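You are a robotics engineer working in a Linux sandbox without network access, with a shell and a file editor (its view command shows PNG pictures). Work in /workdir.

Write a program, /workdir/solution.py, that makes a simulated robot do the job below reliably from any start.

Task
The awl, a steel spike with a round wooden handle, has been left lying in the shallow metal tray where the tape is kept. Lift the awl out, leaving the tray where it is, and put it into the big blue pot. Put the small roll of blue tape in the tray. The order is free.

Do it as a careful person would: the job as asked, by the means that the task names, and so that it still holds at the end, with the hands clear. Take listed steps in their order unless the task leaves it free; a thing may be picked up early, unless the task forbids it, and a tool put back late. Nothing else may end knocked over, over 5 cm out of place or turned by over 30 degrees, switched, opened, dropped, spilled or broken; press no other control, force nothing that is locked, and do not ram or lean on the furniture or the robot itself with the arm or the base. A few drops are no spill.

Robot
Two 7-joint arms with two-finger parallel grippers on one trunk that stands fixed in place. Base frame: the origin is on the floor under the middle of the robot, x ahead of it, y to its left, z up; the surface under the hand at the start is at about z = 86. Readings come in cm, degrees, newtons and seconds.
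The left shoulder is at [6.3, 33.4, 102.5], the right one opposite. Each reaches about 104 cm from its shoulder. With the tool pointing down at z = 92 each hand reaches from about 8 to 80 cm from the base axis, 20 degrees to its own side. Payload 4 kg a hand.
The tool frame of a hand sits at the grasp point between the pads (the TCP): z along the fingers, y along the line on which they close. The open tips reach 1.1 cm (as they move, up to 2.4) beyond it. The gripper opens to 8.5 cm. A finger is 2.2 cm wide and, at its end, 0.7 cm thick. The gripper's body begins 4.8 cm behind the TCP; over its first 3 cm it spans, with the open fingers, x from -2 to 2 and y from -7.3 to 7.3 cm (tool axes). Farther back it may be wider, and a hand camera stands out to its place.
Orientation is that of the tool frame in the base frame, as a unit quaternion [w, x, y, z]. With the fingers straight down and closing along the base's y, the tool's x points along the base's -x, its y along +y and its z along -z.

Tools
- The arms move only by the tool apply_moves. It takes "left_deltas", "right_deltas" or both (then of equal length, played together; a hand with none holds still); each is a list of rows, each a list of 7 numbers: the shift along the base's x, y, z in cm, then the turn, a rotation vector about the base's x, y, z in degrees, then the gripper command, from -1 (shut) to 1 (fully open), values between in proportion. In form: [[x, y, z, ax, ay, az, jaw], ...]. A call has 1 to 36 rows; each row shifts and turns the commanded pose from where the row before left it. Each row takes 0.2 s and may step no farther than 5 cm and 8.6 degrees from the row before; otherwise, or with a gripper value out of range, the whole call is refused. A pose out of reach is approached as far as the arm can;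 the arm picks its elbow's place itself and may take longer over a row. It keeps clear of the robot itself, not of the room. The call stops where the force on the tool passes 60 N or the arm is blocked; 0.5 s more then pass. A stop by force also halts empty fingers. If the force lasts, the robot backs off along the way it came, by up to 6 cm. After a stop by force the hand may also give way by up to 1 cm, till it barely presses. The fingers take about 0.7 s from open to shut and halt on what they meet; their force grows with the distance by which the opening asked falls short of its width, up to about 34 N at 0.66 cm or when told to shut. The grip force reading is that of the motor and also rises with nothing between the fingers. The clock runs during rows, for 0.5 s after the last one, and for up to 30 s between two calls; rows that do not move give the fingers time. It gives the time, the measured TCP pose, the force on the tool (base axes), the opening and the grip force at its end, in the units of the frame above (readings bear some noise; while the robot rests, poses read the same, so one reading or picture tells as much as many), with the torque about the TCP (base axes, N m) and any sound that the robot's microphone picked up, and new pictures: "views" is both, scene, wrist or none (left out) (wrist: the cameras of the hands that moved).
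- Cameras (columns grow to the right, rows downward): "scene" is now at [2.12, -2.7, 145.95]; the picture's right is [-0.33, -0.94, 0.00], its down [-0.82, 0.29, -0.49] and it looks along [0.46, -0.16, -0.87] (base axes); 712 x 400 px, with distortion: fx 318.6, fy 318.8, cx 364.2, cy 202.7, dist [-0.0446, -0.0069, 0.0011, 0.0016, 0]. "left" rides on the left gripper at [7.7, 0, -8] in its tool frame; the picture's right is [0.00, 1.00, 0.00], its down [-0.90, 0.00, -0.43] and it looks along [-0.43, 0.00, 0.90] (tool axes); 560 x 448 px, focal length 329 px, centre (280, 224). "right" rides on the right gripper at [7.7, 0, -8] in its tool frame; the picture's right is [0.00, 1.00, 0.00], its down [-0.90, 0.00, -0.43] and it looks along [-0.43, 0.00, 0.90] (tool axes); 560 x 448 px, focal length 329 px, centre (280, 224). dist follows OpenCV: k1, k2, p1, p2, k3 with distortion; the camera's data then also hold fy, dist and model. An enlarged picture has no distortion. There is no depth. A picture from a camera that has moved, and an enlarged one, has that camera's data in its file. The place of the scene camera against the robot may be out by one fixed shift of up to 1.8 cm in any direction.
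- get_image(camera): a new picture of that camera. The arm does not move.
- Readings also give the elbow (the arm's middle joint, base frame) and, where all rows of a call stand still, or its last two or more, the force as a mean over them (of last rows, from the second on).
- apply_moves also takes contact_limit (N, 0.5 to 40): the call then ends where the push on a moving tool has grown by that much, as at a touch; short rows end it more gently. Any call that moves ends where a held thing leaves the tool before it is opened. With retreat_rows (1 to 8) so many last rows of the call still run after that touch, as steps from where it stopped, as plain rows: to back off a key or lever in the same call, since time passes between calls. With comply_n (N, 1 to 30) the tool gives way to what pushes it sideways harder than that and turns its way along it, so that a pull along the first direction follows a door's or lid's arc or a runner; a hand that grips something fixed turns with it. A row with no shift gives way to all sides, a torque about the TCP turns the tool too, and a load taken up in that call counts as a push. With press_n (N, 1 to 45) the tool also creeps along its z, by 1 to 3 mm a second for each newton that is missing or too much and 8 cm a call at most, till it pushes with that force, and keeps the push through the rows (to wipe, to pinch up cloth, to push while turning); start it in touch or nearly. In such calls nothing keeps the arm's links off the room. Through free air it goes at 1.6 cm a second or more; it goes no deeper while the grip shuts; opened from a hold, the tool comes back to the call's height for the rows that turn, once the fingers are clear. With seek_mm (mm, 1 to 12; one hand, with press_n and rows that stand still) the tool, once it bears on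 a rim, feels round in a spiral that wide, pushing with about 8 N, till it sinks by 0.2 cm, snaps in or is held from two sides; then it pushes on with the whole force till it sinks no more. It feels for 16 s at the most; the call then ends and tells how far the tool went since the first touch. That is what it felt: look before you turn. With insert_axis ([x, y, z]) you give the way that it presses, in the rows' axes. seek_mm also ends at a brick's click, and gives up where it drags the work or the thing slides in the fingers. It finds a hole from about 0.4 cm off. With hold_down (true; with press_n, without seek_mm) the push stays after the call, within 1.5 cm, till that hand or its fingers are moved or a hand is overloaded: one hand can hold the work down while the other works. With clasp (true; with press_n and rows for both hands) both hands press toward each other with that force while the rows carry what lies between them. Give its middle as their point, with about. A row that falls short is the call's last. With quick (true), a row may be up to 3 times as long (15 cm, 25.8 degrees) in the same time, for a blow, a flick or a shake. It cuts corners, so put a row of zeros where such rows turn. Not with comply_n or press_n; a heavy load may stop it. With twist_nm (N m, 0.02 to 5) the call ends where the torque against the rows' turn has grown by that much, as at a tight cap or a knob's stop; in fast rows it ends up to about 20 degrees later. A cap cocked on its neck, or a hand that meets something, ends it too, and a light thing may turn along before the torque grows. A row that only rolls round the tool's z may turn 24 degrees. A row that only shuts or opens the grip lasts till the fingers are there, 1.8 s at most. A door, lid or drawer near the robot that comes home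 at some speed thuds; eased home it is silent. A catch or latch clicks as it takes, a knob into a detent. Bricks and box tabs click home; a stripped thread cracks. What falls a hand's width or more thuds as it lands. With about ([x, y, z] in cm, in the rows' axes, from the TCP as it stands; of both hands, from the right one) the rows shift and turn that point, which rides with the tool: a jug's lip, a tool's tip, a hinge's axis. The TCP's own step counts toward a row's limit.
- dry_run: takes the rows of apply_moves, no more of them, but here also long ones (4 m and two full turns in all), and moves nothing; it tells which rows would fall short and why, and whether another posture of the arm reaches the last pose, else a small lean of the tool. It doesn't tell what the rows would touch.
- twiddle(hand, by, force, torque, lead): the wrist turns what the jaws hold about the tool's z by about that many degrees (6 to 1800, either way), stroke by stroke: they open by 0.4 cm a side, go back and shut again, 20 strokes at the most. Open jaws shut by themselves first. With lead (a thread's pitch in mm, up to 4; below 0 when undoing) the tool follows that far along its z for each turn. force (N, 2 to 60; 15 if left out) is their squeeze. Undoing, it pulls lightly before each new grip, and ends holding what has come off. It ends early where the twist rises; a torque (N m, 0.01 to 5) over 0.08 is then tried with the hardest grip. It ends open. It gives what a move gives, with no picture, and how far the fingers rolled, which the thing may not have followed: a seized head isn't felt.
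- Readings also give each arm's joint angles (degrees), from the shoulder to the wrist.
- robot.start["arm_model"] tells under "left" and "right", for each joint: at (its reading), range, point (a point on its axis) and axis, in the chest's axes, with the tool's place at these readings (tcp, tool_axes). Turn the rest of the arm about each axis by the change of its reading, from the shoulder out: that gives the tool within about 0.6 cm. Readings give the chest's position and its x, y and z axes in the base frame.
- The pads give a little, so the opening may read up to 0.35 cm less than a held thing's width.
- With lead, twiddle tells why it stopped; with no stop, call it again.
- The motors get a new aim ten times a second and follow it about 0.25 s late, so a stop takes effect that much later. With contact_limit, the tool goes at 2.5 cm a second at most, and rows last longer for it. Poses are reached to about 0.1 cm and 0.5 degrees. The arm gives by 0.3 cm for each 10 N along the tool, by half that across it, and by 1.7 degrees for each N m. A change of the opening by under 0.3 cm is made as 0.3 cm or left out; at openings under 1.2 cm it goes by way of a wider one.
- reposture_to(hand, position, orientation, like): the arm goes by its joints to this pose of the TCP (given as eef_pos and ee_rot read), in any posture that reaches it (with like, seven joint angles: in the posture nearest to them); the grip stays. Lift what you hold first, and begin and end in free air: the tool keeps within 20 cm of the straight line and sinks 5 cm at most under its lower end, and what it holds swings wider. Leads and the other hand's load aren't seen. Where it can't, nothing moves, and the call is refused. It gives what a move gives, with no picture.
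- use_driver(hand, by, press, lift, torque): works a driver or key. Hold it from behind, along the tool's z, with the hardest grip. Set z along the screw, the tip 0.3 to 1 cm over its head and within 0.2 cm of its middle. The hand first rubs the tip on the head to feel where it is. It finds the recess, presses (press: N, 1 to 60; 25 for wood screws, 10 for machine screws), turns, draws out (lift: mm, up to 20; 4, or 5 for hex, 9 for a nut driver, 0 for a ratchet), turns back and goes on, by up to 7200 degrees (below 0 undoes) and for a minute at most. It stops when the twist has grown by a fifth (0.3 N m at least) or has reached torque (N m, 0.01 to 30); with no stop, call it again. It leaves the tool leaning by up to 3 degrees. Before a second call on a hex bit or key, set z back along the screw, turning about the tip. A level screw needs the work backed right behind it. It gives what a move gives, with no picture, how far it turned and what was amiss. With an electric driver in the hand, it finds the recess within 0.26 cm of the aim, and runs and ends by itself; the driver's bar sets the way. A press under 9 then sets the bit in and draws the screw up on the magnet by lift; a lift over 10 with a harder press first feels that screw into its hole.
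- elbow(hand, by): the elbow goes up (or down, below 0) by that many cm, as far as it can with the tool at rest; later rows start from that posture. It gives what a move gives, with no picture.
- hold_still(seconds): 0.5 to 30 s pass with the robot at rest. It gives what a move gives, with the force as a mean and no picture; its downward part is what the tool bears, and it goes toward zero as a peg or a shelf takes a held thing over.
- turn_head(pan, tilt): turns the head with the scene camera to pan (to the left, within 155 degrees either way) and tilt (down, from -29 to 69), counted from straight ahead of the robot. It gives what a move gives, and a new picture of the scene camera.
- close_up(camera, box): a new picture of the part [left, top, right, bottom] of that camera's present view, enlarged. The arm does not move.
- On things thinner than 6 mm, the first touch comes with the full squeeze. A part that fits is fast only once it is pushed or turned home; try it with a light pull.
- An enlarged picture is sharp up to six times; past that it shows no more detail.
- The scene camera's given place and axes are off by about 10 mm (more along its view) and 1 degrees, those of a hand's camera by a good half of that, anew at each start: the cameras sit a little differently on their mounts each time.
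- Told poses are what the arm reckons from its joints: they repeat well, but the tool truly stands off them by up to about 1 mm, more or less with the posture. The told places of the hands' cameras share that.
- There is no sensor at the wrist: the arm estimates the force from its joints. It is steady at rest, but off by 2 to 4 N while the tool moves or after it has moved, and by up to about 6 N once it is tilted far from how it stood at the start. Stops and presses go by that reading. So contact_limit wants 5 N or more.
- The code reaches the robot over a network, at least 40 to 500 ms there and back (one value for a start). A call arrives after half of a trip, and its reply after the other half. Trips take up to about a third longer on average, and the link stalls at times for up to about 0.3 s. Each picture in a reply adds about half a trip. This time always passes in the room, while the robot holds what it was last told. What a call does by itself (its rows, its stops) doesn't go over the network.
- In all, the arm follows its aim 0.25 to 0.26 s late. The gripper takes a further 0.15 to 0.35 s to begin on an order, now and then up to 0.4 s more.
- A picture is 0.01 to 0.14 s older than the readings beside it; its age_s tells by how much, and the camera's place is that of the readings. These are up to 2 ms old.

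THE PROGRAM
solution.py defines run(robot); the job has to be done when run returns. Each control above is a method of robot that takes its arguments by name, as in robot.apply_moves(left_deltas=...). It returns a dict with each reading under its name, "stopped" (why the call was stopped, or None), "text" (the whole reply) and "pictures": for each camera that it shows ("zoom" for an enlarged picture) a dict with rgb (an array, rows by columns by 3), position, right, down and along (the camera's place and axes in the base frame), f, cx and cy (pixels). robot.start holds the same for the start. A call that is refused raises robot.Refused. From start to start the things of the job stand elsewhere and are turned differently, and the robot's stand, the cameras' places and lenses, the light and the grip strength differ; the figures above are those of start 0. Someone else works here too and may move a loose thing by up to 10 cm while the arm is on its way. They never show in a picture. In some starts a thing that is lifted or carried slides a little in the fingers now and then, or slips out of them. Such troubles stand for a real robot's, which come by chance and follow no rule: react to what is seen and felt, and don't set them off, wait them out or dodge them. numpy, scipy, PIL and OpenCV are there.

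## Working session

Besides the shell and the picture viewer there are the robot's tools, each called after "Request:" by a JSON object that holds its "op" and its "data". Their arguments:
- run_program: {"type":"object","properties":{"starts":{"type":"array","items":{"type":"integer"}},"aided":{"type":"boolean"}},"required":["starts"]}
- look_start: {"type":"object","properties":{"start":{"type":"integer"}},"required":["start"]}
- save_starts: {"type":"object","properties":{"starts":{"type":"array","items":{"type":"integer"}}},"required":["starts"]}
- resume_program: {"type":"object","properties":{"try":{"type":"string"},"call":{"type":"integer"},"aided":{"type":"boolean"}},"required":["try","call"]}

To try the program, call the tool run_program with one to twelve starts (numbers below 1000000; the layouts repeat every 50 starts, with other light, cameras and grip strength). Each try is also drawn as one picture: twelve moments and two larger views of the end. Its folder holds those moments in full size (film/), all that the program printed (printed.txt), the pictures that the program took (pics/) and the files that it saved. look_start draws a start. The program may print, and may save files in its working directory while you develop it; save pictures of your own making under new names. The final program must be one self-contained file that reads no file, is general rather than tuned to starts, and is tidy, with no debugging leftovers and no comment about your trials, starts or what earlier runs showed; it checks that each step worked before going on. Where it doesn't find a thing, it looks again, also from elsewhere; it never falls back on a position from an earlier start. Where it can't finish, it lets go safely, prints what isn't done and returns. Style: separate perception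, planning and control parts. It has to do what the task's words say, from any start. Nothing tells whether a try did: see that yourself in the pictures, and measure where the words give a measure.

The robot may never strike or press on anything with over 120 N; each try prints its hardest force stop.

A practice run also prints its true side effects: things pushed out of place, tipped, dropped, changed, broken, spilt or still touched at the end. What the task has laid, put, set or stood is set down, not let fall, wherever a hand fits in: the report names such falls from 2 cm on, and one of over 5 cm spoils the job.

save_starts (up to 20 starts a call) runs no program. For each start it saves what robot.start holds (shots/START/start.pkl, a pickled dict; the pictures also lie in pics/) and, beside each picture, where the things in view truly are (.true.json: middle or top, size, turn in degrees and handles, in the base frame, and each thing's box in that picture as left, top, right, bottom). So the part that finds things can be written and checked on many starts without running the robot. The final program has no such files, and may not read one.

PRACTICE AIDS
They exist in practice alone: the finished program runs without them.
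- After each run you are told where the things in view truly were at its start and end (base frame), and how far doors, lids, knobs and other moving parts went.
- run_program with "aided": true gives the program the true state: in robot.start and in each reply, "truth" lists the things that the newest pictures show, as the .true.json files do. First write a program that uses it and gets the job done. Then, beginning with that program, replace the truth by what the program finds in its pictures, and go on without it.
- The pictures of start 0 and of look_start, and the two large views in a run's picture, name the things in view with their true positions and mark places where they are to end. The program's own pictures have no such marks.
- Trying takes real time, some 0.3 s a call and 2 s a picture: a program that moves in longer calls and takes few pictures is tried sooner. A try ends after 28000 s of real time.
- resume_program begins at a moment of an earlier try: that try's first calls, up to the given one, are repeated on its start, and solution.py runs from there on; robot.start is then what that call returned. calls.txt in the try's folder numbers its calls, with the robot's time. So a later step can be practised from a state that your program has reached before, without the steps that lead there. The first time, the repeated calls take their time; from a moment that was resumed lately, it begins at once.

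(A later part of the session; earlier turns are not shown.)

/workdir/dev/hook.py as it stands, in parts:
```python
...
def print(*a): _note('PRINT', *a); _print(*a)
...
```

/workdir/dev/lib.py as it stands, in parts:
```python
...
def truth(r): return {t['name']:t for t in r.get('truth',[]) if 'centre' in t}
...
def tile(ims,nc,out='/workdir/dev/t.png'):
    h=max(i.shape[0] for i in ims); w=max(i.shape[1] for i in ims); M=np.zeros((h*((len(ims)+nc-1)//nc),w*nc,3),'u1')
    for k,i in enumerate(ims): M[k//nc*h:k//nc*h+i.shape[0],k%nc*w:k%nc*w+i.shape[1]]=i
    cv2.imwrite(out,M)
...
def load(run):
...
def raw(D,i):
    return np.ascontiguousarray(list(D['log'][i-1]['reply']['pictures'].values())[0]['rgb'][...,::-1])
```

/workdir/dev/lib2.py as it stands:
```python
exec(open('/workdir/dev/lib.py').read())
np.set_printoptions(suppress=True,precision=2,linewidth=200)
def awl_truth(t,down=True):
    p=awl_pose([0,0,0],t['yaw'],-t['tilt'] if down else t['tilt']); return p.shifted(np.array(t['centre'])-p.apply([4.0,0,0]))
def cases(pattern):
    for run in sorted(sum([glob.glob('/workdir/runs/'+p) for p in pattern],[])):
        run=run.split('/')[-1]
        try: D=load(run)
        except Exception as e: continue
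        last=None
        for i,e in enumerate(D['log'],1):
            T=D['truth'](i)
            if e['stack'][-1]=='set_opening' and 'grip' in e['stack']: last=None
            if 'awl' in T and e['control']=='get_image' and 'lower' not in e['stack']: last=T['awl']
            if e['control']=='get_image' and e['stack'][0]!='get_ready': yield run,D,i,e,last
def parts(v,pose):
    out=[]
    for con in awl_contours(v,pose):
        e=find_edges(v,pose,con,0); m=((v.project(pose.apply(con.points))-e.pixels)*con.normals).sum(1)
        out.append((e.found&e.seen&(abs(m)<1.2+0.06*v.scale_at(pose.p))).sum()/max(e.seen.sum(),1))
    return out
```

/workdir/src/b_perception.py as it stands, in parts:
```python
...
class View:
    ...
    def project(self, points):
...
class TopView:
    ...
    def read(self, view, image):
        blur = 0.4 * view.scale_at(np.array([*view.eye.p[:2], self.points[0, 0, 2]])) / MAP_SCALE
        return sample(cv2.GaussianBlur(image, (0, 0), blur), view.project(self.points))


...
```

Request:
{"op": "run_program", "data": {"starts": [50,51,52,53,54,55,56,57,58,59], "aided": true}}

```text
start 50: the program ran to its end; ended at 163 s after 124 calls; force stops 0; side effects: none; picture: runs/012_start50/film.png
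truly, at the start (base frame, cm): awl middle [39.6, 7.0, 88.1], turned -91.0 degrees; slop pot middle [39.8, -41.7, 91.0], turned 35.0 degrees; insulating tape middle [33.8, 27.6, 86.9], turned 28.0 degrees; scrap tray top [39.0, 10.0, 86.4], turned -90.0 degrees; scrap tray middle [39.0, 10.0, 87.1], turned -90.0 degrees; wire brush middle [54.6, 3.0, 87.8], turned -87.0 degrees; middle bench drawer middle [45.1, 4.0, 73.9], slid to 0.0 (shut 0.0, open 33.0)
truly, at the end (base frame, cm): awl middle [39.9, -41.6, 91.2], turned -102.0 degrees; slop pot middle [39.8, -41.7, 91.0], turned 35.0 degrees; insulating tape middle [39.0, 10.2, 87.3], turned -9.0 degrees; scrap tray top [39.0, 10.1, 86.4], turned -90.0 degrees; water jug middle [62.0, -57.0, 93.2], turned 10.0 degrees; stirring stick middle [59.0, -41.0, 86.1], turned -15.0 degrees; foam offcut middle [51.0, 66.0, 86.5], turned -90.0 degrees; foam offcut middle [55.0, 61.9, 86.5], turned -90.0 degrees; right bench drawer middle [45.1, -44.7, 73.9], slid to 0.0 (shut 0.0, open 33.0); mixing cup middle [62.0, -31.0, 89.0], turned -90.0 degrees; left bench drawer middle [45.1, 52.7, 73.9], slid to 0.0 (shut 0.0, open 33.0); scrap tray middle [39.0, 10.1, 87.1], turned -90.0 degrees; sand pot middle [66.5, 47.5, 89.0], turned -90.0 degrees
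truly, parts that move: middle bench drawer slides from 0 (shut) to 330 (open) mm: 0 at the start, 0 to 0 on the way, 0 at the end; left bench drawer slides from 0 (shut) to 330 (open) mm: 0 at the start, 0 to 0 on the way, 0 at the end; right bench drawer slides from 0 (shut) to 330 (open) mm: 0 at the start, 0 to 0 on the way, 0 at the end
inject awl 21 of 32 [ 40.6 -22.3  98.9]
Trying again: the awl was let go.
inject tape 8 of 11 [37.3 15.2 92.7]
Trying again: the tape was let go.
Done: the awl is in the pot and the tape lies in the tray.

start 51: the program ran to its end; ended at 215 s after 129 calls; force stops 0; side effects: none; picture: runs/012_start51/film.png
truly, at the start (base frame, cm): awl middle [39.6, 2.0, 88.1], turned -91.0 degrees; slop pot middle [38.8, -35.2, 91.0], turned 116.0 degrees; insulating tape middle [35.1, 19.2, 86.9], turned -106.0 degrees; scrap tray top [39.0, 5.0, 86.4], turned -90.0 degrees; scrap tray middle [39.0, 5.0, 87.1], turned -90.0 degrees; wire brush middle [54.6, -2.0, 87.8], turned -87.0 degrees; mixing cup middle [62.0, -36.0, 89.0], turned -90.0 degrees; stirring stick middle [59.0, -46.0, 86.1], turned -15.0 degrees; middle bench drawer middle [45.1, -1.0, 73.9], slid to 0.0 (shut 0.0, open 33.0); sponge middle [70.0, 19.0, 87.6]
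truly, at the end (base frame, cm): awl middle [47.1, -35.7, 86.8], turned -52.0 degrees; slop pot middle [38.7, -35.9, 91.0], turned 118.0 degrees; insulating tape middle [39.0, 5.0, 87.3], turned -17.0 degrees; scrap tray top [39.0, 5.0, 86.4], turned -90.0 degrees; foam offcut middle [51.0, 61.0, 86.5], turned -90.0 degrees; foam offcut middle [55.0, 56.9, 86.5], turned -90.0 degrees; stirring stick middle [59.0, -46.0, 86.1], turned -15.0 degrees; mixing cup middle [62.0, -36.0, 89.0], turned -90.0 degrees; water jug middle [62.0, -62.0, 93.2], turned 10.0 degrees; foam offcut middle [55.0, 65.0, 86.5], turned -90.0 degrees; left bench drawer middle [45.1, 47.7, 73.9], slid to 0.0 (shut 0.0, open 33.0); right bench drawer middle [45.1, -49.7, 73.9], slid to 0.0 (shut 0.0, open 33.0); sand pot middle [66.5, 42.5, 89.0], turned -90.0 degrees
truly, parts that move: middle bench drawer slides from 0 (shut) to 330 (open) mm: 0 at the start, 0 to 0 on the way, 0 at the end; left bench drawer slides from 0 (shut) to 330 (open) mm: 0 at the start, 0 to 0 on the way, 0 at the end; right bench drawer slides from 0 (shut) to 330 (open) mm: 0 at the start, 0 to 0 on the way, 0 at the end
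inject awl 22 of 27 [ 39.1 -23.3 108.1]
Trying again: the awl was let go.
Trying again: the awl is out of reach.
Trying again: there is no room to take the awl.
Trying again: there is no room to take the awl.
Trying again: there is no room to take the awl.
Trying again: there is no room to take the awl.
inject tape 4 of 9 [36.5 13.8 92.6]
Trying again: the tape was let go.
Not done: the awl is not in the pot (the awl is out of reach).

start 52: the program ran to its end; ended at 181 s after 130 calls; force stops 0; side effects: none; picture: runs/012_start52/film.png
truly, at the start (base frame, cm): awl middle [39.6, 7.0, 88.1], turned -91.0 degrees; slop pot middle [42.1, -22.9, 91.0], turned -99.0 degrees; insulating tape middle [38.7, 22.5, 86.9], turned -159.0 degrees; scrap tray top [39.0, 10.0, 86.4], turned -90.0 degrees; scrap tray middle [39.0, 10.0, 87.1], turned -90.0 degrees; wire brush middle [54.6, 3.0, 87.8], turned -87.0 degrees; mixing cup middle [62.0, -31.0, 89.0], turned -90.0 degrees; middle bench drawer middle [45.1, 4.0, 73.9], slid to 0.0 (shut 0.0, open 33.0)
truly, at the end (base frame, cm): awl middle [42.2, -23.1, 91.1], turned -98.0 degrees; slop pot middle [42.2, -23.2, 91.0], turned -98.0 degrees; insulating tape middle [38.8, 10.1, 87.3], turned 24.0 degrees; scrap tray top [39.0, 10.1, 86.4], turned -90.0 degrees; water jug middle [62.0, -57.0, 93.2], turned 10.0 degrees; stirring stick middle [59.0, -41.0, 86.1], turned -15.0 degrees; foam offcut middle [51.0, 66.0, 86.5], turned -90.0 degrees; foam offcut middle [55.0, 61.9, 86.5], turned -90.0 degrees; right bench drawer middle [45.1, -44.7, 73.9], slid to 0.0 (shut 0.0, open 33.0); mixing cup middle [62.0, -31.0, 89.0], turned -90.0 degrees; left bench drawer middle [45.1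, 52.7, 73.9], slid to 0.0 (shut 0.0, open 33.0); scrap tray middle [39.0, 10.1, 87.1], turned -90.0 degrees; sand pot middle [66.5, 47.5, 89.0], turned -90.0 degrees
truly, parts that move: middle bench drawer slides from 0 (shut) to 330 (open) mm: 0 at the start, 0 to 0 on the way, 0 at the end; left bench drawer slides from 0 (shut) to 330 (open) mm: 0 at the start, 0 to 0 on the way, 0 at the end; right bench drawer slides from 0 (shut) to 330 (open) mm: 0 at the start, 0 to 0 on the way, 0 at the end
inject awl 11 of 23 [40.8 -3.2 99. ]
Trying again: the awl was let go.
inject tape 7 of 9 [39.  13.  92.7]
Trying again: the tape was let go.
Trying again: there is no room to take the tape.
Done: the awl is in the pot and the tape lies in the tray.

start 53: the program ran to its end; ended at 162 s after 129 calls; force stops 0; side effects: none; picture: runs/012_start53/film.png
truly, at the start (base frame, cm): awl middle [44.6, 7.0, 88.1], turned -91.0 degrees; slop pot middle [46.6, -33.0, 91.0], turned -169.0 degrees; insulating tape middle [57.8, 39.5, 86.9], turned -125.0 degrees; scrap tray top [44.0, 10.0, 86.4], turned -90.0 degrees; scrap tray middle [44.0, 10.0, 87.1], turned -90.0 degrees; wire brush middle [59.6, 3.0, 87.8], turned -87.0 degrees
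truly, at the end (base frame, cm): awl middle [47.0, -33.8, 91.2], turned -106.0 degrees; slop pot middle [46.9, -33.9, 91.0], turned -169.0 degrees; insulating tape middle [43.9, 10.0, 87.3], turned 56.0 degrees; scrap tray top [44.0, 10.0, 86.4], turned -90.0 degrees; foam offcut middle [56.0, 66.0, 86.5], turned -90.0 degrees; water jug middle [67.0, -57.0, 93.2], turned 10.0 degrees; stirring stick middle [64.0, -41.0, 86.1], turned -15.0 degrees; foam offcut middle [60.0, 61.9, 86.5], turned -90.0 degrees; right bench drawer middle [50.1, -44.7, 73.9], slid to 0.0 (shut 0.0, open 33.0)
truly, parts that move: middle bench drawer slides from 0 (shut) to 330 (open) mm: 0 at the start, 0 to 0 on the way, 0 at the end; right bench drawer slides from 0 (shut) to 330 (open) mm: 0 at the start, 0 to 0 on the way, 0 at the end; left bench drawer slides from 0 (shut) to 330 (open) mm: 0 at the start, 0 to 0 on the way, 0 at the end
inject awl 19 of 27 [ 45.9 -16.  103.8]
Trying again: the awl was let go.
inject tape 14 of 18 [47.2 17.  92.7]
Trying again: the tape was let go.
Done: the awl is in the pot and the tape lies in the tray.

start 54: the program ran to its end; ended at 201 s after 126 calls; force stops 0; side effects: none; picture: runs/012_start54/film.png
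truly, at the start (base frame, cm): awl middle [44.6, 2.0, 88.1], turned -91.0 degrees; slop pot middle [46.1, -30.4, 91.0], turned 177.0 degrees; insulating tape middle [32.3, 20.0, 86.9], turned -3.0 degrees; scrap tray top [44.0, 5.0, 86.4], turned -90.0 degrees; scrap tray middle [44.0, 5.0, 87.1], turned -90.0 degrees; wire brush middle [59.6, -2.0, 87.8], turned -87.0 degrees; mixing cup middle [67.0, -36.0, 89.0], turned -90.0 degrees; stirring stick middle [64.0, -46.0, 86.1], turned -15.0 degrees
truly, at the end (base frame, cm): awl middle [46.2, -30.4, 91.2], turned -89.0 degrees; slop pot middle [46.2, -30.5, 91.0], turned 177.0 degrees; insulating tape middle [44.7, 6.2, 87.3], turned 44.0 degrees; scrap tray top [44.1, 5.0, 86.4], turned -90.0 degrees; foam offcut middle [56.0, 61.0, 86.5], turned -90.0 degrees; foam offcut middle [60.0, 56.9, 86.5], turned -90.0 degrees; stirring stick middle [64.0, -46.0, 86.1], turned -15.0 degrees; left bench drawer middle [50.1, 47.7, 73.9], slid to 0.0 (shut 0.0, open 33.0)
truly, parts that move: left bench drawer slides from 0 (shut) to 330 (open) mm: 0 at the start, 0 to 0 on the way, 0 at the end; right bench drawer slides from 0 (shut) to 330 (open) mm: 0 at the start, 0 to 0 on the way, 0 at the end; middle bench drawer slides from 0 (shut) to 330 (open) mm: 0 at the start, 0 to 0 on the way, 0 at the end
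inject awl 19 of 24 [ 45.7 -18.6 108.4]
Trying again: the awl was let go.
Trying again: the awl had to be laid down for a better grip.
inject tape 12 of 13 [43.   6.3 92.7]
Trying again: the tape was let go.
Done: the awl is in the pot and the tape lies in the tray.

start 55: the program ran to its end; ended at 242 s after 147 calls; force stops 0; side effects: none; picture: runs/012_start55/film.png
truly, at the start (base frame, cm): awl middle [39.6, -3.0, 88.1], turned -91.0 degrees; slop pot middle [39.8, -33.9, 91.0], turned -161.0 degrees; insulating tape middle [34.9, 12.2, 86.9], turned -165.0 degrees; scrap tray top [39.0, 0.0, 86.4], turned -90.0 degrees; scrap tray middle [39.0, 0.0, 87.1], turned -90.0 degrees; wire brush middle [54.6, -7.0, 87.8], turned -87.0 degrees; sponge middle [70.0, 14.0, 87.6]; mixing cup middle [62.0, -41.0, 89.0], turned -90.0 degrees; blue mop brush middle [71.4, -4.0, 86.8], turned -86.0 degrees; middle bench drawer middle [45.1, -6.0, 73.9], slid to 0.0 (shut 0.0, open 33.0); stirring stick middle [59.0, -51.0, 86.1], turned -15.0 degrees
truly, at the end (base frame, cm): awl middle [39.7, -35.4, 91.1], turned -104.0 degrees; slop pot middle [39.7, -35.5, 91.0], turned -155.0 degrees; insulating tape middle [39.1, 1.1, 87.3], turned -41.0 degrees; scrap tray top [39.2, 1.0, 86.4], turned -84.0 degrees; foam offcut middle [51.0, 56.0, 86.5], turned -90.0 degrees; foam offcut middle [55.0, 51.9, 86.5], turned -90.0 degrees; foam offcut middle [55.0, 60.0, 86.5], turned -90.0 degrees; stirring stick middle [59.0, -51.0, 86.1], turned -15.0 degrees; mixing cup middle [62.0, -41.0, 89.0], turned -90.0 degrees; left bench drawer middle [45.1, 42.7, 73.9], slid to 0.0 (shut 0.0, open 33.0); right bench drawer middle [45.1, -54.7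, 73.9], slid to 0.0 (shut 0.0, open 33.0); water jug middle [62.0, -67.0, 93.2], turned 10.0 degrees
truly, parts that move: middle bench drawer slides from 0 (shut) to 330 (open) mm: 0 at the start, 0 to 0 on the way, 0 at the end; left bench drawer slides from 0 (shut) to 330 (open) mm: 0 at the start, 0 to 0 on the way, 0 at the end; right bench drawer slides from 0 (shut) to 330 (open) mm: 0 at the start, 0 to 0 on the way, 0 at the end
inject awl 19 of 23 [ 39.7 -23.8 109.2]
Trying again: the awl was let go.
inject tape 6 of 14 [40.1  8.7 92.7]
Trying again: the tape was let go.
Done: the awl is in the pot and the tape lies in the tray.

start 56: the program ran to its end; ended at 404 s after 295 calls; force stops 0; side effects: none; picture: runs/012_start56/film.png
truly, at the start (base frame, cm): awl middle [44.6, 2.0, 88.1], turned -91.0 degrees; slop pot middle [43.4, -16.6, 91.0], turned 23.0 degrees; insulating tape middle [40.0, 35.3, 86.9], turned 50.0 degrees; scrap tray top [44.0, 5.0, 86.4], turned -90.0 degrees; scrap tray middle [44.0, 5.0, 87.1], turned -90.0 degrees; wire brush middle [59.6, -2.0, 87.8], turned -87.0 degrees
truly, at the end (base frame, cm): awl middle [43.8, -10.7, 92.8], turned -89.0 degrees; slop pot middle [43.3, -18.3, 91.0], turned 25.0 degrees; insulating tape middle [44.0, 5.0, 87.3], turned 92.0 degrees; scrap tray top [44.1, 5.0, 86.4], turned -90.0 degrees; foam offcut middle [56.0, 61.0, 86.5], turned -90.0 degrees; foam offcut middle [60.0, 56.9, 86.5], turned -90.0 degrees; stirring stick middle [64.0, -46.0, 86.1], turned -15.0 degrees
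truly, parts that move: left bench drawer slides from 0 (shut) to 330 (open) mm: 0 at the start, 0 to 0 on the way, 0 at the end; right bench drawer slides from 0 (shut) to 330 (open) mm: 0 at the start, 0 to 0 on the way, 0 at the end; middle bench drawer slides from 0 (shut) to 330 (open) mm: 0 at the start, 0 to 0 on the way, 0 at the end
inject awl 13 of 19 [ 43.8  -3.3 108. ]
Trying again: the awl was let go.
Trying again: the awl went out of sight.
Trying again: the awl went out of sight.
Trying again: the awl went out of sight.
Trying again: the awl went out of sight.
Trying again: the awl went out of sight.
inject tape 12 of 21 [42.7 18.2 92.7]
Trying again: the tape was let go.
Not done: the awl is not in the pot (the awl went out of sight).

start 57: the program ran to its end; ended at 162 s after 127 calls; force stops 0; side effects: right insulating tape tipped; picture: runs/012_start57/film.png
truly, at the start (base frame, cm): awl middle [44.6, 2.0, 88.1], turned -91.0 degrees; slop pot middle [37.6, -27.3, 91.0], turned -129.0 degrees; insulating tape middle [43.6, 37.8, 86.9], turned -166.0 degrees; scrap tray top [44.0, 5.0, 86.4], turned -90.0 degrees; scrap tray middle [44.0, 5.0, 87.1], turned -90.0 degrees; wire brush middle [59.6, -2.0, 87.8], turned -87.0 degrees
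truly, at the end (base frame, cm): awl middle [37.6, -27.3, 91.2], turned -89.0 degrees; slop pot middle [37.6, -27.4, 91.0], turned -129.0 degrees; insulating tape middle [43.7, 1.9, 87.3], turned -115.0 degrees; scrap tray top [43.8, 2.0, 86.4], turned -100.0 degrees; foam offcut middle [56.0, 61.0, 86.5], turned -90.0 degrees; foam offcut middle [60.0, 56.9, 86.5], turned -90.0 degrees; stirring stick middle [64.0, -46.0, 86.1], turned -15.0 degrees
truly, parts that move: left bench drawer slides from 0 (shut) to 330 (open) mm: 0 at the start, 0 to 0 on the way, 0 at the end; right bench drawer slides from 0 (shut) to 330 (open) mm: 0 at the start, 0 to 0 on the way, 0 at the end; middle bench drawer slides from 0 (shut) to 330 (open) mm: 0 at the start, 0 to 0 on the way, 0 at the end
inject awl 3 of 23 [43.9  3.8 94.7]
Trying again: the awl was let go.
inject tape 16 of 20 [44.1 11.9 92.8]
Trying again: the tape was let go.
Done: the awl is in the pot and the tape lies in the tray.

start 58: the program ran to its end; ended at 187 s after 132 calls; force stops 0; side effects: none; picture: runs/012_start58/film.png
truly, at the start (base frame, cm): awl middle [34.6, -3.0, 88.1], turned -91.0 degrees; slop pot middle [24.8, -38.6, 91.0], turned -177.0 degrees; insulating tape middle [26.6, 31.5, 86.9], turned -114.0 degrees; scrap tray top [34.0, 0.0, 86.4], turned -90.0 degrees; scrap tray middle [34.0, 0.0, 87.1], turned -90.0 degrees; wire brush middle [49.6, -7.0, 87.8], turned -87.0 degrees; sponge middle [65.0, 14.0, 87.6]; mixing cup middle [57.0, -41.0, 89.0], turned -90.0 degrees
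truly, at the end (base frame, cm): awl middle [24.8, -38.5, 91.2], turned -91.0 degrees; slop pot middle [24.7, -38.7, 91.0], turned -177.0 degrees; insulating tape middle [33.9, 0.0, 87.3], turned -107.0 degrees; scrap tray top [34.0, 0.0, 86.4], turned -90.0 degrees; foam offcut middle [46.0, 56.0, 86.5], turned -90.0 degrees; foam offcut middle [50.0, 51.9, 86.5], turned -90.0 degrees; mixing cup middle [57.0, -41.0, 89.0], turned -90.0 degrees; stirring stick middle [54.0, -51.0, 86.1], turned -15.0 degrees; foam offcut middle [50.0, 60.0, 86.5], turned -90.0 degrees; water jug middle [57.0, -67.0, 93.2], turned 10.0 degrees; sand pot middle [61.5, 37.5, 89.0], turned -90.0 degrees; left bench drawer middle [40.1, 42.7, 73.9], slid to 0.0 (shut 0.0, open 33.0); right bench drawer middle [40.1, -54.7, 73.9], slid to 0.0 (shut 0.0, open 33.0)
truly, parts that move: left bench drawer slides from 0 (shut) to 330 (open) mm: 0 at the start, 0 to 0 on the way, 0 at the end; middle bench drawer slides from 0 (shut) to 330 (open) mm: 0 at the start, 0 to 0 on the way, 0 at the end; right bench drawer slides from 0 (shut) to 330 (open) mm: 0 at the start, 0 to 0 on the way, 0 at the end
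inject awl 14 of 27 [ 29.  -18.2  98.3]
Trying again: the awl was let go.
inject tape 6 of 14 [32.2 14.  92.7]
Trying again: the tape was let go.
Done: the awl is in the pot and the tape lies in the tray.

start 59: the program ran to its end; ended at 266 s after 186 calls; force stops 0; side effects: right insulating tape tipped; picture: runs/012_start59/film.png
truly, at the start (base frame, cm): awl middle [34.6, -3.0, 88.1], turned -91.0 degrees; slop pot middle [38.2, -21.5, 91.0], turned 73.0 degrees; insulating tape middle [23.9, 21.6, 86.9], turned 33.0 degrees; scrap tray top [34.0, 0.0, 86.4], turned -90.0 degrees; wire brush middle [49.6, -7.0, 87.8], turned -87.0 degrees; scrap tray middle [34.0, 0.0, 87.1], turned -90.0 degrees; mixing cup middle [57.0, -41.0, 89.0], turned -90.0 degrees; blue mop brush middle [66.4, -4.0, 86.8], turned -86.0 degrees; sponge middle [65.0, 14.0, 87.6]; middle bench drawer middle [40.1, -6.0, 73.9], slid to 0.0 (shut 0.0, open 33.0); rinse tin middle [77.2, -21.5, 90.1], turned -90.0 degrees; wash pot middle [70.0, -40.0, 88.3], turned -90.0 degrees; sand pot middle [61.5, 37.5, 89.0], turned -90.0 degrees; stirring stick middle [54.0, -51.0, 86.1], turned -15.0 degrees
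truly, at the end (base frame, cm): awl middle [38.4, -22.6, 91.2], turned 90.0 degrees; slop pot middle [38.3, -22.5, 91.0], turned 75.0 degrees; insulating tape middle [34.1, 0.0, 87.3], turned -25.0 degrees; scrap tray top [34.0, 0.0, 86.4], turned -90.0 degrees; foam offcut middle [46.0, 56.0, 86.5], turned -90.0 degrees; foam offcut middle [50.0, 51.9, 86.5], turned -90.0 degrees; mixing cup middle [57.0, -41.0, 89.0], turned -90.0 degrees; stirring stick middle [54.0, -51.0, 86.1], turned -15.0 degrees; foam offcut middle [50.0, 60.0, 86.5], turned -90.0 degrees; water jug middle [57.0, -67.0, 93.2], turned 10.0 degrees; sand pot middle [61.5, 37.5, 89.0], turned -90.0 degrees; left bench drawer middle [40.1, 42.7, 73.9], slid to 0.0 (shut 0.0, open 33.0); right bench drawer middle [40.1, -54.7, 73.9], slid to 0.0 (shut 0.0, open 33.0)
truly, parts that move: middle bench drawer slides from 0 (shut) to 330 (open) mm: 0 at the start, 0 to 0 on the way, 0 at the end; left bench drawer slides from 0 (shut) to 330 (open) mm: 0 at the start, 0 to 0 on the way, 0 at the end; right bench drawer slides from 0 (shut) to 330 (open) mm: 0 at the start, 0 to 0 on the way, 0 at the end
inject awl 16 of 19 [ 37.3 -13.4 109.5]
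Trying again: the awl was let go.
Trying again: the awl had to be laid down for a better grip.
inject tape 13 of 17 [32.7  7.1 92.6]
Trying again: the tape was let go.
Done: the awl is in the pot and the tape lies in the tray.
```

```bash
cd /workdir; python3 dev/sum.py 012 | cut -c1-600; python3 dev/show.py 012_start57 88 127 | cut -c1-200
```

```text
012_start50 124 z86.03 pot0.98 tray0.7 tape0.88 awl0.82 | 35:Trying again: the awl was let go.; 90:Trying again: the tape was let go.; 114:slid tape [0.02, -0.01, -0.15] [-5.0, 1.0, -0.0]; 116:STOP(feel_towards) stopped in row 11 (left hand): the force on the to
012_start51 129 z86.01 pot0.78 tray0.84 tape0.85 awl0.7 | 35:Trying again: the awl was let go.; 45:Trying again: the awl is out of reach.; 51:Trying again: there is no room to take the awl.; 57:Trying again: there is no room to take the awl.; 63:Trying again: there is no room to take the awl.; 69:Trying again: there is no room to take the awl.; 98:Trying again: the tape was let go.; 129:Not done: the awl is not in the pot (the awl is out of reach).
012_start52 130 z86.07 pot0.87 tray0.8 tape0.8 awl0.93 | 35:Trying again: the awl was let go.; 90:Trying again: the tape was let go.; 97:Trying again: there is no room to take the tape.; 122:STOP(feel_towards) stopped in row 11 (left hand): the force on the to
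012_start53 129 z86.01 pot0.89 tray0.76 tape0.9 awl0.85 | 35:Trying again: the awl was let go.; 89:Trying again: the tape was let go.; 121:STOP(feel_towards) stopped in row 12 (left hand): the force on the to
012_start54 126 z85.93 pot0.88 tray0.73 tape0.78 awl0.85 | 35:Trying again: the awl was let go.; 58:slid awl [0.03, -0.0, -0.05] [0.0, 5.0, -0.0]; 60:STOP(feel_towards) stopped in row 11 (right hand): the force on the t; 62:Trying again: the awl had to be laid down for a better grip.; 117:Trying again: the tape was let go.
012_start55 147 z86.04 pot0.93 tray0.73 tape0.88 awl0.92 | 35:Trying again: the awl was let go.; 58:slid awl [0.28, -0.1, -0.23] [-0.0, 65.0, -0.0]; 64:slid awl [-0.12, 0.07, -0.36] [-0.0, -47.0, 0.0]; 70:slid awl [-0.1, 0.01, 0.36] [-0.0, -15.0, 1.0]; 76:slid awl [0.02, -0.04, -0.17] [-0.0, 6.0, -0.0]; 116:Trying again: the tape was let go.; 139:STOP(feel_towards) stopped in row 12 (left hand): the force on the to
012_start56 295 z85.96 pot0.81 tray0.73 tape0.96 awl0.74 | 35:Trying again: the awl was let go.; 70:Trying again: the awl went out of sight.; 105:Trying again: the awl went out of sight.; 140:Trying again: the awl went out of sight.; 175:Trying again: the awl went out of sight.; 210:Trying again: the awl went out of sight.; 264:Trying again: the tape was let go.; 295:Not done: the awl is not in the pot (the awl went out of sight).
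012_start57 127 z86.03 pot0.94 tray0.76 tape0.86 awl0.8 | 35:Trying again: the awl was let go.; 59:slid awl [-0.04, -0.03, -0.36] [0.0, -8.0, 0.0]; 96:Trying again: the tape was let go.; 119:STOP(feel_towards) stopped in row 12 (left hand): the force on the to
012_start58 132 z86.01 pot0.93 tray0.8 tape0.95 awl0.8 | 35:Trying again: the awl was let go.; 101:Trying again: the tape was let go.; 124:STOP(feel_towards) stopped in row 12 (left hand): the force on the to
012_start59 186 z86.01 pot0.91 tray0.82 tape0.91 awl0.86 | 35:Trying again: the awl was let go.; 58:slid awl [-0.11, -0.02, -0.63] [-0.0, 9.0, -0.0]; 69:slid awl [-0.05, 0.01, -0.25] [0.0, -19.0, -0.0]; 75:slid awl [-0.48, -0.24, -0.17] [-0.0, -12.0, 3.0]; 81:slid awl [1.02, 0.18, 0.56] [0.0, 4.0, -1.0]; 91:Trying again: the awl had to be laid down for a better grip.; 120:slid awl [-0.0, 0.05, -0.18] [-0.0, 6.0, -0.0]; 155:Trying again: the tape was let go.
       find tape 2 ([43.52, 37.77, 87.0], 'x', [0.0, -0.0, 1.0], 's0.96 v1.00') 0.1s
89 apply_mov take>grip>move>_dropping t108.9 l [43.5 37.7 90.9] w8.51 F[-1  1  0] q[  4  19  15 111  -7  50  59] 
90 apply_mov take>grip>feel_towards>_dropping t111.1 l [43.5 37.9 88. ] w8.51 F[-1  0  0] q[  4  22  15 114  -7  45  60] 
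91 apply_mov take>grip>set_opening>_dropping t113.5 l [43.5 37.8 88. ] w6.19 F[ 0  0 -1] q[  4  22  15 114  -7  45  60] 
92 apply_mov take>move>_dropping t114.9 l [43.5 37.8 92.9] w6.19 F[ 0  0 -1] q[  5  17  15 110  -5  53  58] 
94 apply_mov set_down>move>_dropping t118.9 l [44.1 11.9 92.8] w6.19 F[-1  2 -1] q[ 40  24  16 100  -8  57 -11] 
95 apply_mov set_down>move>_dropping>set_opening>_dropping t120.3 l [44.  11.8 92.8] w7.20 F[-2  2  0] q[ 41  24  16  99  -8  58 -12] 
96 apply_mov set_down>move>_dropping>set_opening>_dropping t122.3 l [44.1 11.9 92.9] w1.88 F[-1  1  3] q[ 41  24  16  99  -8  58 -12] 
       PRINT Trying again: the tape was let go.
97 apply_mov park>travel>rise>move>_dropping t124.4 l [ 44.   11.8 102.9] w1.88 F[-1  0 -2] q[ 42  18  19  88  -6  74 -13] 
99 apply_mov park>travel>move>_dropping t127.1 l [ 30.   44.1 114. ] w8.51 F[-1  0 -1] q[ 24 -11  39  97   7  92  65] 
100 look scene [awl [37.6, -27.3, 91.2] -89.0 46] [pot [37.6, -27.4, 91.0] -129.0 0] [tape [42.3, 25.9, 86.9] 179.0 180]
       find pot 1 ([37.67, -27.29, 86.03], 'x', [1.0, 0.0, 0.0], 's0.96 v1.00') 0.0s
       find tray 1 ([43.8, 2.1, 86.03], 'x', [0.18, 0.98, 0.0], 's0.76 v1.00') 0.3s
       find tape 1 ([42.27, 25.95, 87.06], 'x', [0.01, 0.0, 1.0], 's1.00 v1.00') 0.0s
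102 apply_mov take>hover>bring_up>travel>move>_dropping t130.2 l [ 42.4  25.8 103. ] w8.51 F[-1  1  0] q[32 10 25 99 -4 72 24] 
103 look scene [tray [43.8, 2.0, 87.1] -100.0 0]
104 look left
       find tape 2 ([42.22, 25.9, 87.09], 'x', [0.02, -0.01, 1.0], 's1.00 v1.00') 0.1s
       find tray 2 ([43.76, 2.05, 86.03], 'x', [0.15, 0.99, 0.0], 's0.78 v1.00') 0.0s
106 apply_mov take>hover>move>_dropping t134.1 l [42.2 26.  91.4] w8.51 F[-1  0  1] q[ 26  18  20 113  -8  51  73] 
107 look scene
108 look left
       find tape 2 ([42.18, 25.9, 87.01], 'x', [0.0, 0.0, 1.0], 's1.00 v1.00') 0.1s
109 apply_mov take>grip>move>_dropping t135.4 l [42.2 25.8 91.1] w8.51 F[-2  1  1] q[ 26  18  20 114  -8  50  73] 
110 apply_mov take>grip>feel_towards>_dropping t137.7 l [42.2 25.9 88. ] w8.51 F[0 1 1] q[ 25  21  18 116 -10  44  74] 
111 apply_mov take>grip>set_opening>_dropping t139.3 l [42.1 25.9 88. ] w6.04 F[0 1 1] q[ 25  21  19 116 -10  44  74] 
112 apply_mov take>move>_dropping t140.7 l [42.1 25.9 92.8] w6.04 F[ 0 -1  0] q[ 26  16  19 112  -7  53  71] 
114 apply_mov set_down>move>_dropping t144.9 l [43.8  2.  92.6] w6.04 F[ 0  1 -1] q[ 58  33  31  89 -18  64 -14] 
115 look scene [tape [43.9, 2.0, 91.6] -116.0 180]
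116 look left
117 look scene
       in hand tape ([43.88, 2.0, 91.66], 'shift', [-0.03, 0.03, -0.06], 'turn', [1.0, 0.0, -0.0], 's1.00 v0.79')
       find tray 2 ([43.66, 2.01, 86.03], 'x', [0.19, 0.98, 0.0], 's0.77 v0.49') 0.0s
118 apply_mov set_down>lower>move>_dropping t146.4 l [43.6  2.  92.6] w6.04 F[ 0  0 -1] q[ 60  32  31  90 -17  63 -16] 
119 apply_mov set_down>lower>feel_towards>_dropping t149.9 l [43.5  2.  88.3] w6.04 F[0 1 1] q[ 58  35  29  93 -19  57 -14] stopped in row 12 (left hand): the force on the tool changed by as much as w
120 apply_mov set_down>release>set_opening>_dropping t151.5 l [43.6  2.  88.4] w6.99 F[0 1 0] q[ 58  36  30  92 -19  58 -15] 
121 apply_mov set_down>move>_dropping t152.7 l [43.5  2.  91.4] w6.99 F[ 0  1 -1] q[ 59  33  30  90 -17  62 -16] 
122 apply_mov look_down_at>bring_up>travel>rise>move>_dropping t154.9 l [ 43.6   2.  103. ] w6.99 F[-1  1 -2] q[ 58  27  31  77 -14  80 -19] 
124 apply_mov look_down_at>bring_up>travel>move>_dropping t158.5 l [ 43.9   2.  109.1] w8.51 F[ 0  1 -1] q[47 25 14 67 -6 89 55] 
125 look left [tape [43.7, 1.9, 87.3] -115.0 180]
       find tray 1 ([43.73, 2.02, 86.03], 'x', [0.17, 0.99, 0.0], 's0.92 v1.00') 0.0s
       find tape 1 ([43.62, 2.01, 87.37], 'x', [0.03, -0.04, 1.0], 's0.86 v1.00') 0.0s
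127 apply_mov park>travel>move>_dropping t162.0 l [ 29.9  44.  113.9] w8.51 F[0 0 0] q[ 25 -11  40  97   7  92  64] 
       PRINT Done: the awl is in the pot and the tape lies in the tray.
```

View /workdir/runs/012_start57/film.png

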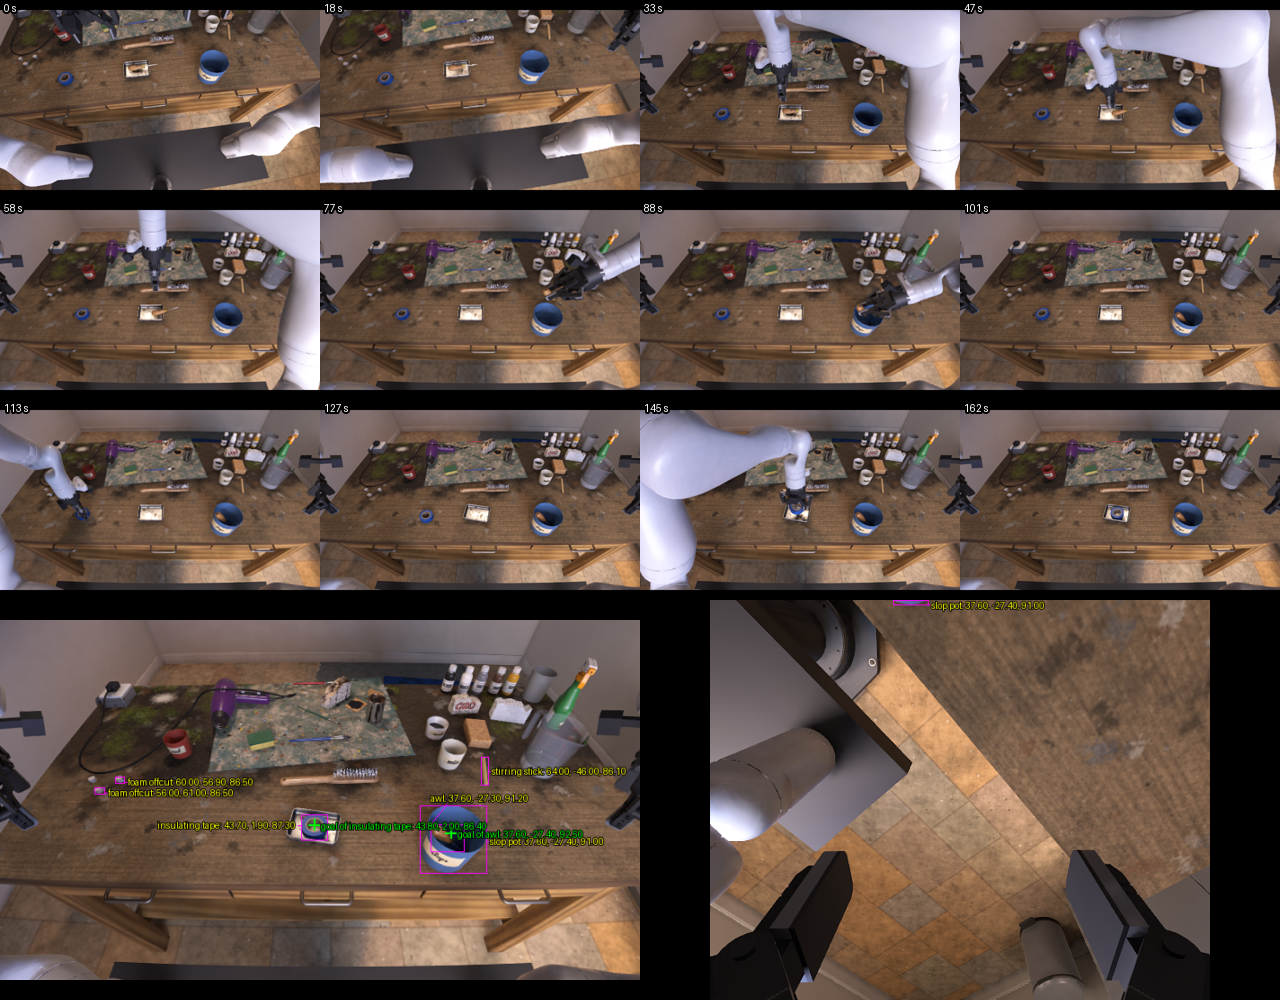

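```bash
cd /workdir && cat > dev/b4.py <<'EOF'
exec(open('/workdir/dev/lib2.py').read())
ims=[]
for run in ('012_start51','012_start56'):
    D=load(run)
    idx=[i for i,e in enumerate(D['log'],1) if e['control']=='get_image' and 35<i<52]
    print(run,[(i,D['log'][i-1]['args']['camera']) for i in idx])
    hand=[i for i in idx if D['log'][i-1]['args']['camera']!='scene'][:2]
    ims+=[cv2.resize(raw(D,i),(560,448)) for i in hand]
    s=raw(D,idx[0]); v=D['view'](idx[0]); c=v.project(np.array(D['truth'](idx[0])['slop pot']['centre'])).astype(int)
    ims.append(cv2.resize(s[c[1]-80:c[1]+80,c[0]-100:c[0]+100],(560,448),interpolation=cv2.INTER_CUBIC))
tile(ims,3)
EOF
python3 dev/b4.py; python3 dev/show.py 012_start51 33 52 | cut -c1-220;  python3 dev/show.py 012_start56 33 58 | cut -c1-220
```

```text
012_start51 [(38, 'scene'), (41, 'right'), (44, 'scene'), (45, 'right'), (48, 'scene'), (51, 'right')]
012_start56 [(38, 'scene'), (41, 'right'), (44, 'right'), (47, 'right'), (50, 'right')]
34 apply_mov set_down>move>_dropping>set_opening>_dropping t62.0 r [ 39.  -23.2 108.1] w3.61 F[ 1  2 -2] q[-22   6  -9 104 -34  80 112] 
35 apply_mov set_down>move>_dropping>set_opening>_dropping t64.1 r [ 39.  -23.2 108.1] w0.00 F[ 1  2 -2] q[-22   6  -9 104 -34  80 112] 
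       PRINT Trying again: the awl was let go.
37 apply_mov park>travel>move>_dropping t67.4 r [ 30. -44. 114.] w8.51 F[1 1 0] q[-28  -7  -2  95   0  91  75] 
38 look scene [awl [47.1, -35.7, 86.8] -52.0 66] [pot [38.7, -35.9, 91.0] 118.0 0] [tape [35.1, 19.2, 86.9] -106.0 0]
       find pot 1 ([38.75, -35.97, 86.01], 'x', [1.0, 0.0, 0.0], 's0.99 v1.00') 0.0s
       find tray 1 ([39.03, 5.0, 86.01], 'x', [0.0, 1.0, 0.0], 's0.84 v1.00') 0.0s
       find tape 1 ([35.03, 19.16, 87.23], 'x', [0.05, 0.01, 1.0], 's0.99 v1.00') 0.0s
       find pot 1 ([38.75, -35.97, 86.01], 'x', [1.0, 0.0, 0.0], 's0.99 v1.00') 0.0s
40 apply_mov search_awl>look_down_at>bring_up>travel>move>_dropping t72.2 r [ 39.  -23.2 109. ] w8.51 F[1 3 0] q[ -6   6 -25  93   2  82  47] 
41 look right [tray [39.0, 5.0, 87.1] -90.0 0]
       find pot 1 ([38.71, -35.92, 86.01], 'x', [1.0, 0.0, 0.0], 's0.90 v0.86') 0.0s
       find awl 1 ([44.43, -32.16, 87.6], 'x', [0.64, -0.77, -0.02], 's0.70 v1.00') 1.3s
43 apply_mov take>hover>bring_up>travel>move>_dropping t78.3 r [ 47.7 -34.8 103. ] w8.51 F[-1  1  0] q[-22  18 -27  90   8  74 126] 
44 look scene
45 look right
       find awl 2 ([44.77, -32.55, 87.02], 'x', [0.6, -0.79, -0.12], 's0.82 v1.00') 0.0s
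       find tray 2 ([39.03, 4.99, 86.01], 'x', [0.0, 1.0, 0.0], 's0.84 v1.00') 0.0s
       PRINT Trying again: the awl is out of reach.
47 apply_mov park>travel>move>_dropping t84.1 r [ 29.9 -44.1 114. ] w8.51 F[0 1 0] q[-36  -7 -10  96  -1  91  77] 
48 look scene
       find pot 1 ([38.74, -35.97, 86.01], 'x', [1.0, 0.0, 0.0], 's0.99 v1.00') 0.0s
       find tray 1 ([39.03, 5.0, 86.01], 'x', [0.0, 1.0, 0.0], 's0.84 v1.00') 0.0s
       find tape 1 ([35.1, 19.2, 87.1], 'x', [0.03, 0.01, 1.0], 's1.00 v1.00') 0.0s
       find pot 1 ([38.74, -35.97, 86.01], 'x', [1.0, 0.0, 0.0], 's0.99 v1.00') 0.0s
50 apply_mov search_awl>look_down_at>bring_up>travel>move>_dropping t89.7 r [ 47.7 -34.8 109. ] w8.51 F[0 2 0] q[-20  16 -24  81   7  85  44] 
51 look right
       find pot 1 ([38.83, -35.92, 86.01], 'x', [1.0, 0.0, 0.0], 's0.79 v0.88') 0.0s
       find awl 1 ([44.67, -32.55, 87.37], 'x', [0.61, -0.78, -0.12], 's0.83 v1.00') 0.0s
       PRINT Trying again: there is no room to take the awl.
53 apply_mov park>travel>move>_dropping t94.0 r [ 30.1 -44.  114. ] w8.51 F[1 0 0] q[-38  -6 -11  95  -1  91  77] 
34 apply_mov set_down>move>_dropping>set_opening>_dropping t45.4 r [ 43.9  -3.3 108. ] w3.59 F[-1  2 -1] q[ 15  17 -16  85 -14  69  64] 
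35 apply_mov set_down>move>_dropping>set_opening>_dropping t47.2 r [ 43.9  -3.3 108. ] w0.00 F[-1  2 -1] q[ 15  17 -16  85 -14  69  64] 
       PRINT Trying again: the awl was let go.
37 apply_mov park>travel>move>_dropping t50.4 r [ 30.  -44.  113.8] w8.53 F[0 0 1] q[-13  -8  11  96   1  91  73] 
38 look scene [awl [43.8, -10.7, 92.8] -89.0 90] [pot [43.3, -18.3, 91.0] 25.0 0] [tape [40.0, 35.3, 86.9] 50.0 0]
       find pot 1 ([43.28, -18.35, 85.96], 'x', [1.0, 0.0, 0.0], 's0.94 v1.00') 0.0s
       find tray 1 ([44.09, 4.94, 85.96], 'x', [0.01, 1.0, 0.0], 's0.83 v1.00') 0.0s
       find tape 1 ([39.99, 35.19, 86.95], 'x', [0.01, 0.0, 1.0], 's1.00 v1.00') 0.0s
       find pot 1 ([43.28, -18.35, 85.96], 'x', [1.0, 0.0, 0.0], 's0.94 v1.00') 0.0s
40 apply_mov search_awl>look_down_at>bring_up>travel>move>_dropping t55.2 r [ 43.8  -3.2 109. ] w8.53 F[ 0 -1  0] q[ 26  25 -21  68   9  89  43] 
41 look right [tray [44.1, 5.0, 87.1] -90.0 0]
       find pot 1 ([43.29, -18.17, 85.96], 'x', [1.0, 0.0, 0.0], 's0.95 v1.00') 0.0s
       find awl 1 None 1.3s
43 apply_mov search_awl>look_down_at>bring_up>travel>move>_dropping t58.1 r [ 44.1   4.9 109. ] w8.53 F[-2  0  0] q[ 34  34 -22  54  12  94  43] 
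44 look right
       find pot 1 ([43.27, -18.22, 85.96], 'x', [1.0, 0.0, 0.0], 's0.92 v0.70') 0.0s
       find awl 1 None 1.3s
46 apply_mov search_awl>look_down_at>bring_up>travel>move>_dropping t61.8 r [ 43.4 -18.4 108.9] w8.53 F[0 0 0] q[  9  13 -16  84   3  83  47] 
47 look right
       find pot 1 ([43.32, -18.29, 85.96], 'x', [1.0, 0.0, 0.0], 's1.00 v1.00') 0.0s
       find awl 1 None 1.3s
49 apply_mov search_awl>look_down_at>bring_up>travel>move>_dropping t65.0 r [ 32.9 -11.9 108.9] w8.53 F[0 0 0] q[ 17   5 -23  93   3  82  47] 
50 look right
       find pot 1 ([43.25, -18.24, 85.96], 'x', [1.0, 0.0, 0.0], 's0.98 v0.90') 0.0s
       find awl 1 None 1.4s
52 apply_mov search_awl>look_down_at>bring_up>travel>move>_dropping t68.6 r [ 53.1 -12.1 108.9] w8.53 F[-1  1  0] q[ 15  30 -16  60   8  92  45] 
53 look right
       find pot 1 ([43.33, -18.26, 85.96], 'x', [1.0, 0.0, 0.0], 's0.84 v0.85') 0.0s
       find awl 1 None 1.3s
55 apply_mov search_awl>look_down_at>bring_up>travel>move>_dropping t72.7 r [ 32.9 -36.  109. ] w8.53 F[-1  0  0] q[ -9  -6  -2 104   0  82  50] 
56 look right
       find pot 1 None 0.0s
       find awl 1 None 1.3s
58 apply_mov search_awl>look_down_at>bring_up>travel>move>_dropping t76.3 r [ 53.1 -36.  109. ] w8.53 F[-1  0  0] q[-6 22 -3 71  1 87 49] 
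59 look right
```

View /workdir/dev/t.png

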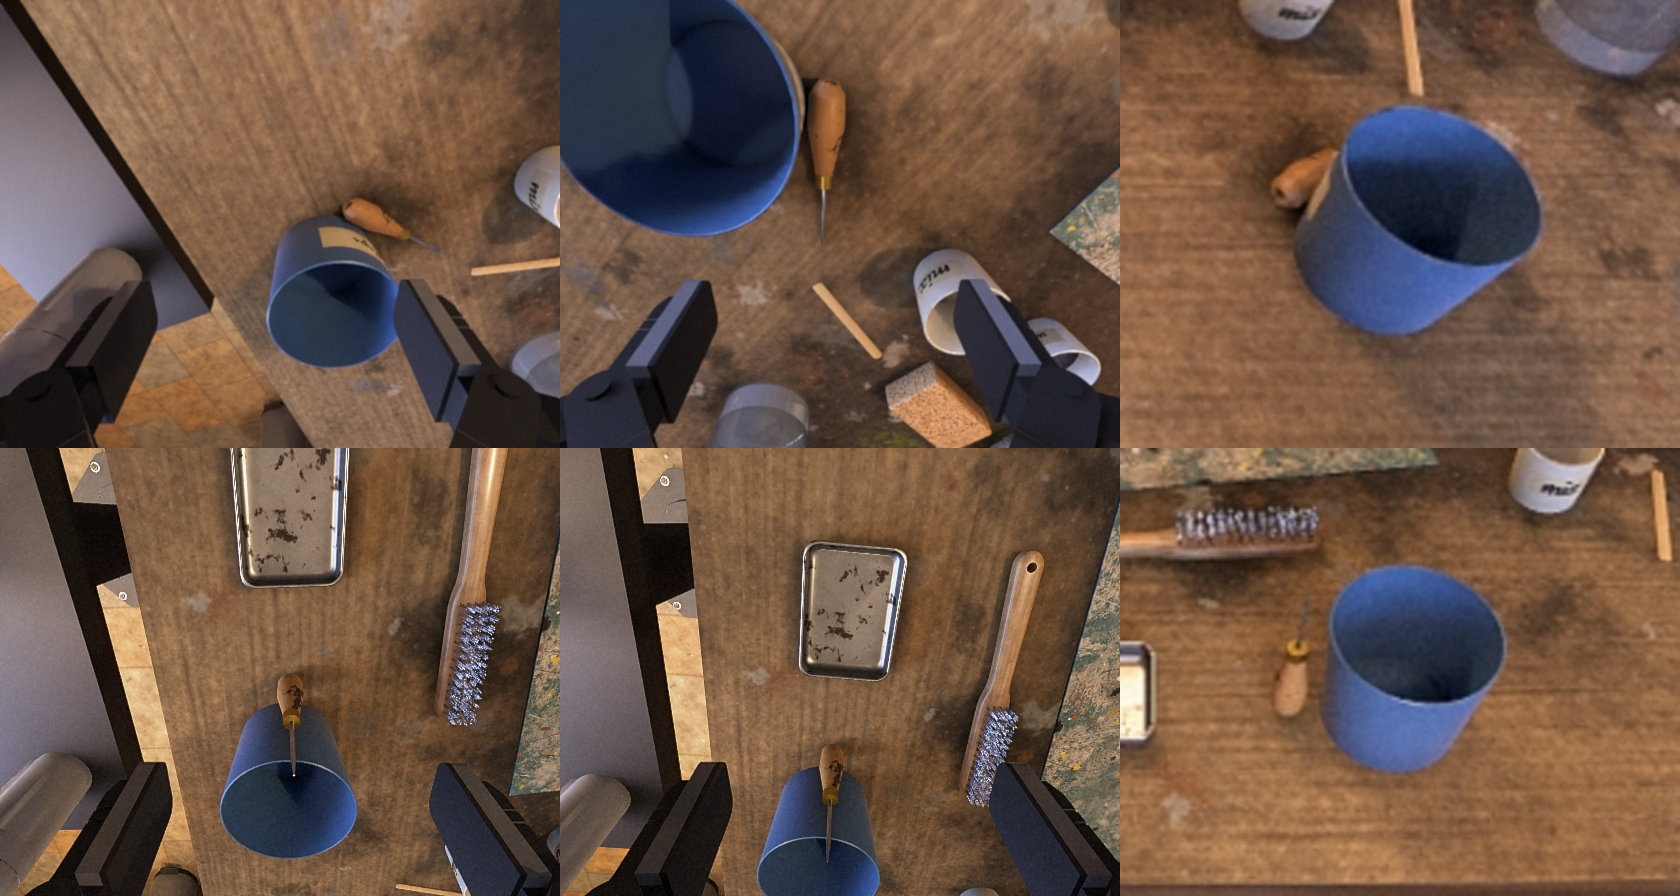

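```bash
cd /workdir && cat > dev/b5.py <<'EOF'
exec(open('/workdir/dev/lib2.py').read())
for run in sorted(glob.glob('/workdir/runs/0*')):
    try: D=pickle.load(open(run+'/log.pkl','rb'))
    except Exception: continue
    L=D['log']
    for i,e in enumerate(L):
        st=e['reply'].get('stopped') or ''
        if 'held thing left' in st:
            sd='left' if 'left_deltas' in e['args'] else 'right'
            name='awl' if e['stack'][0].startswith('awl') else 'insulating tape'
            after=next((truth(x['reply'])[name] for x in L[i+1:] if name in truth(x['reply'])),None)
            pot=next((truth(x['reply'])['slop pot']['centre'] for x in L[i+1:] if 'slop pot' in truth(x['reply'])),None)
            print(run[-13:],i+1,name[:4],e['stack'][-2],st[:18],'of',len(e['args'][sd+'_deltas']),np.array(e['readings'][sd+'_eef_pos']),'->',after and (after['centre'],after['yaw'],after['tilt']),'pot',pot)
EOF
python3 dev/b5.py
```

```text
Traceback (most recent call last):
  File "/workdir/dev/b5.py", line 5, in <module>
    L=D['log']
      ~^^^^^^^
TypeError: list indices must be integers or slices, not str
```

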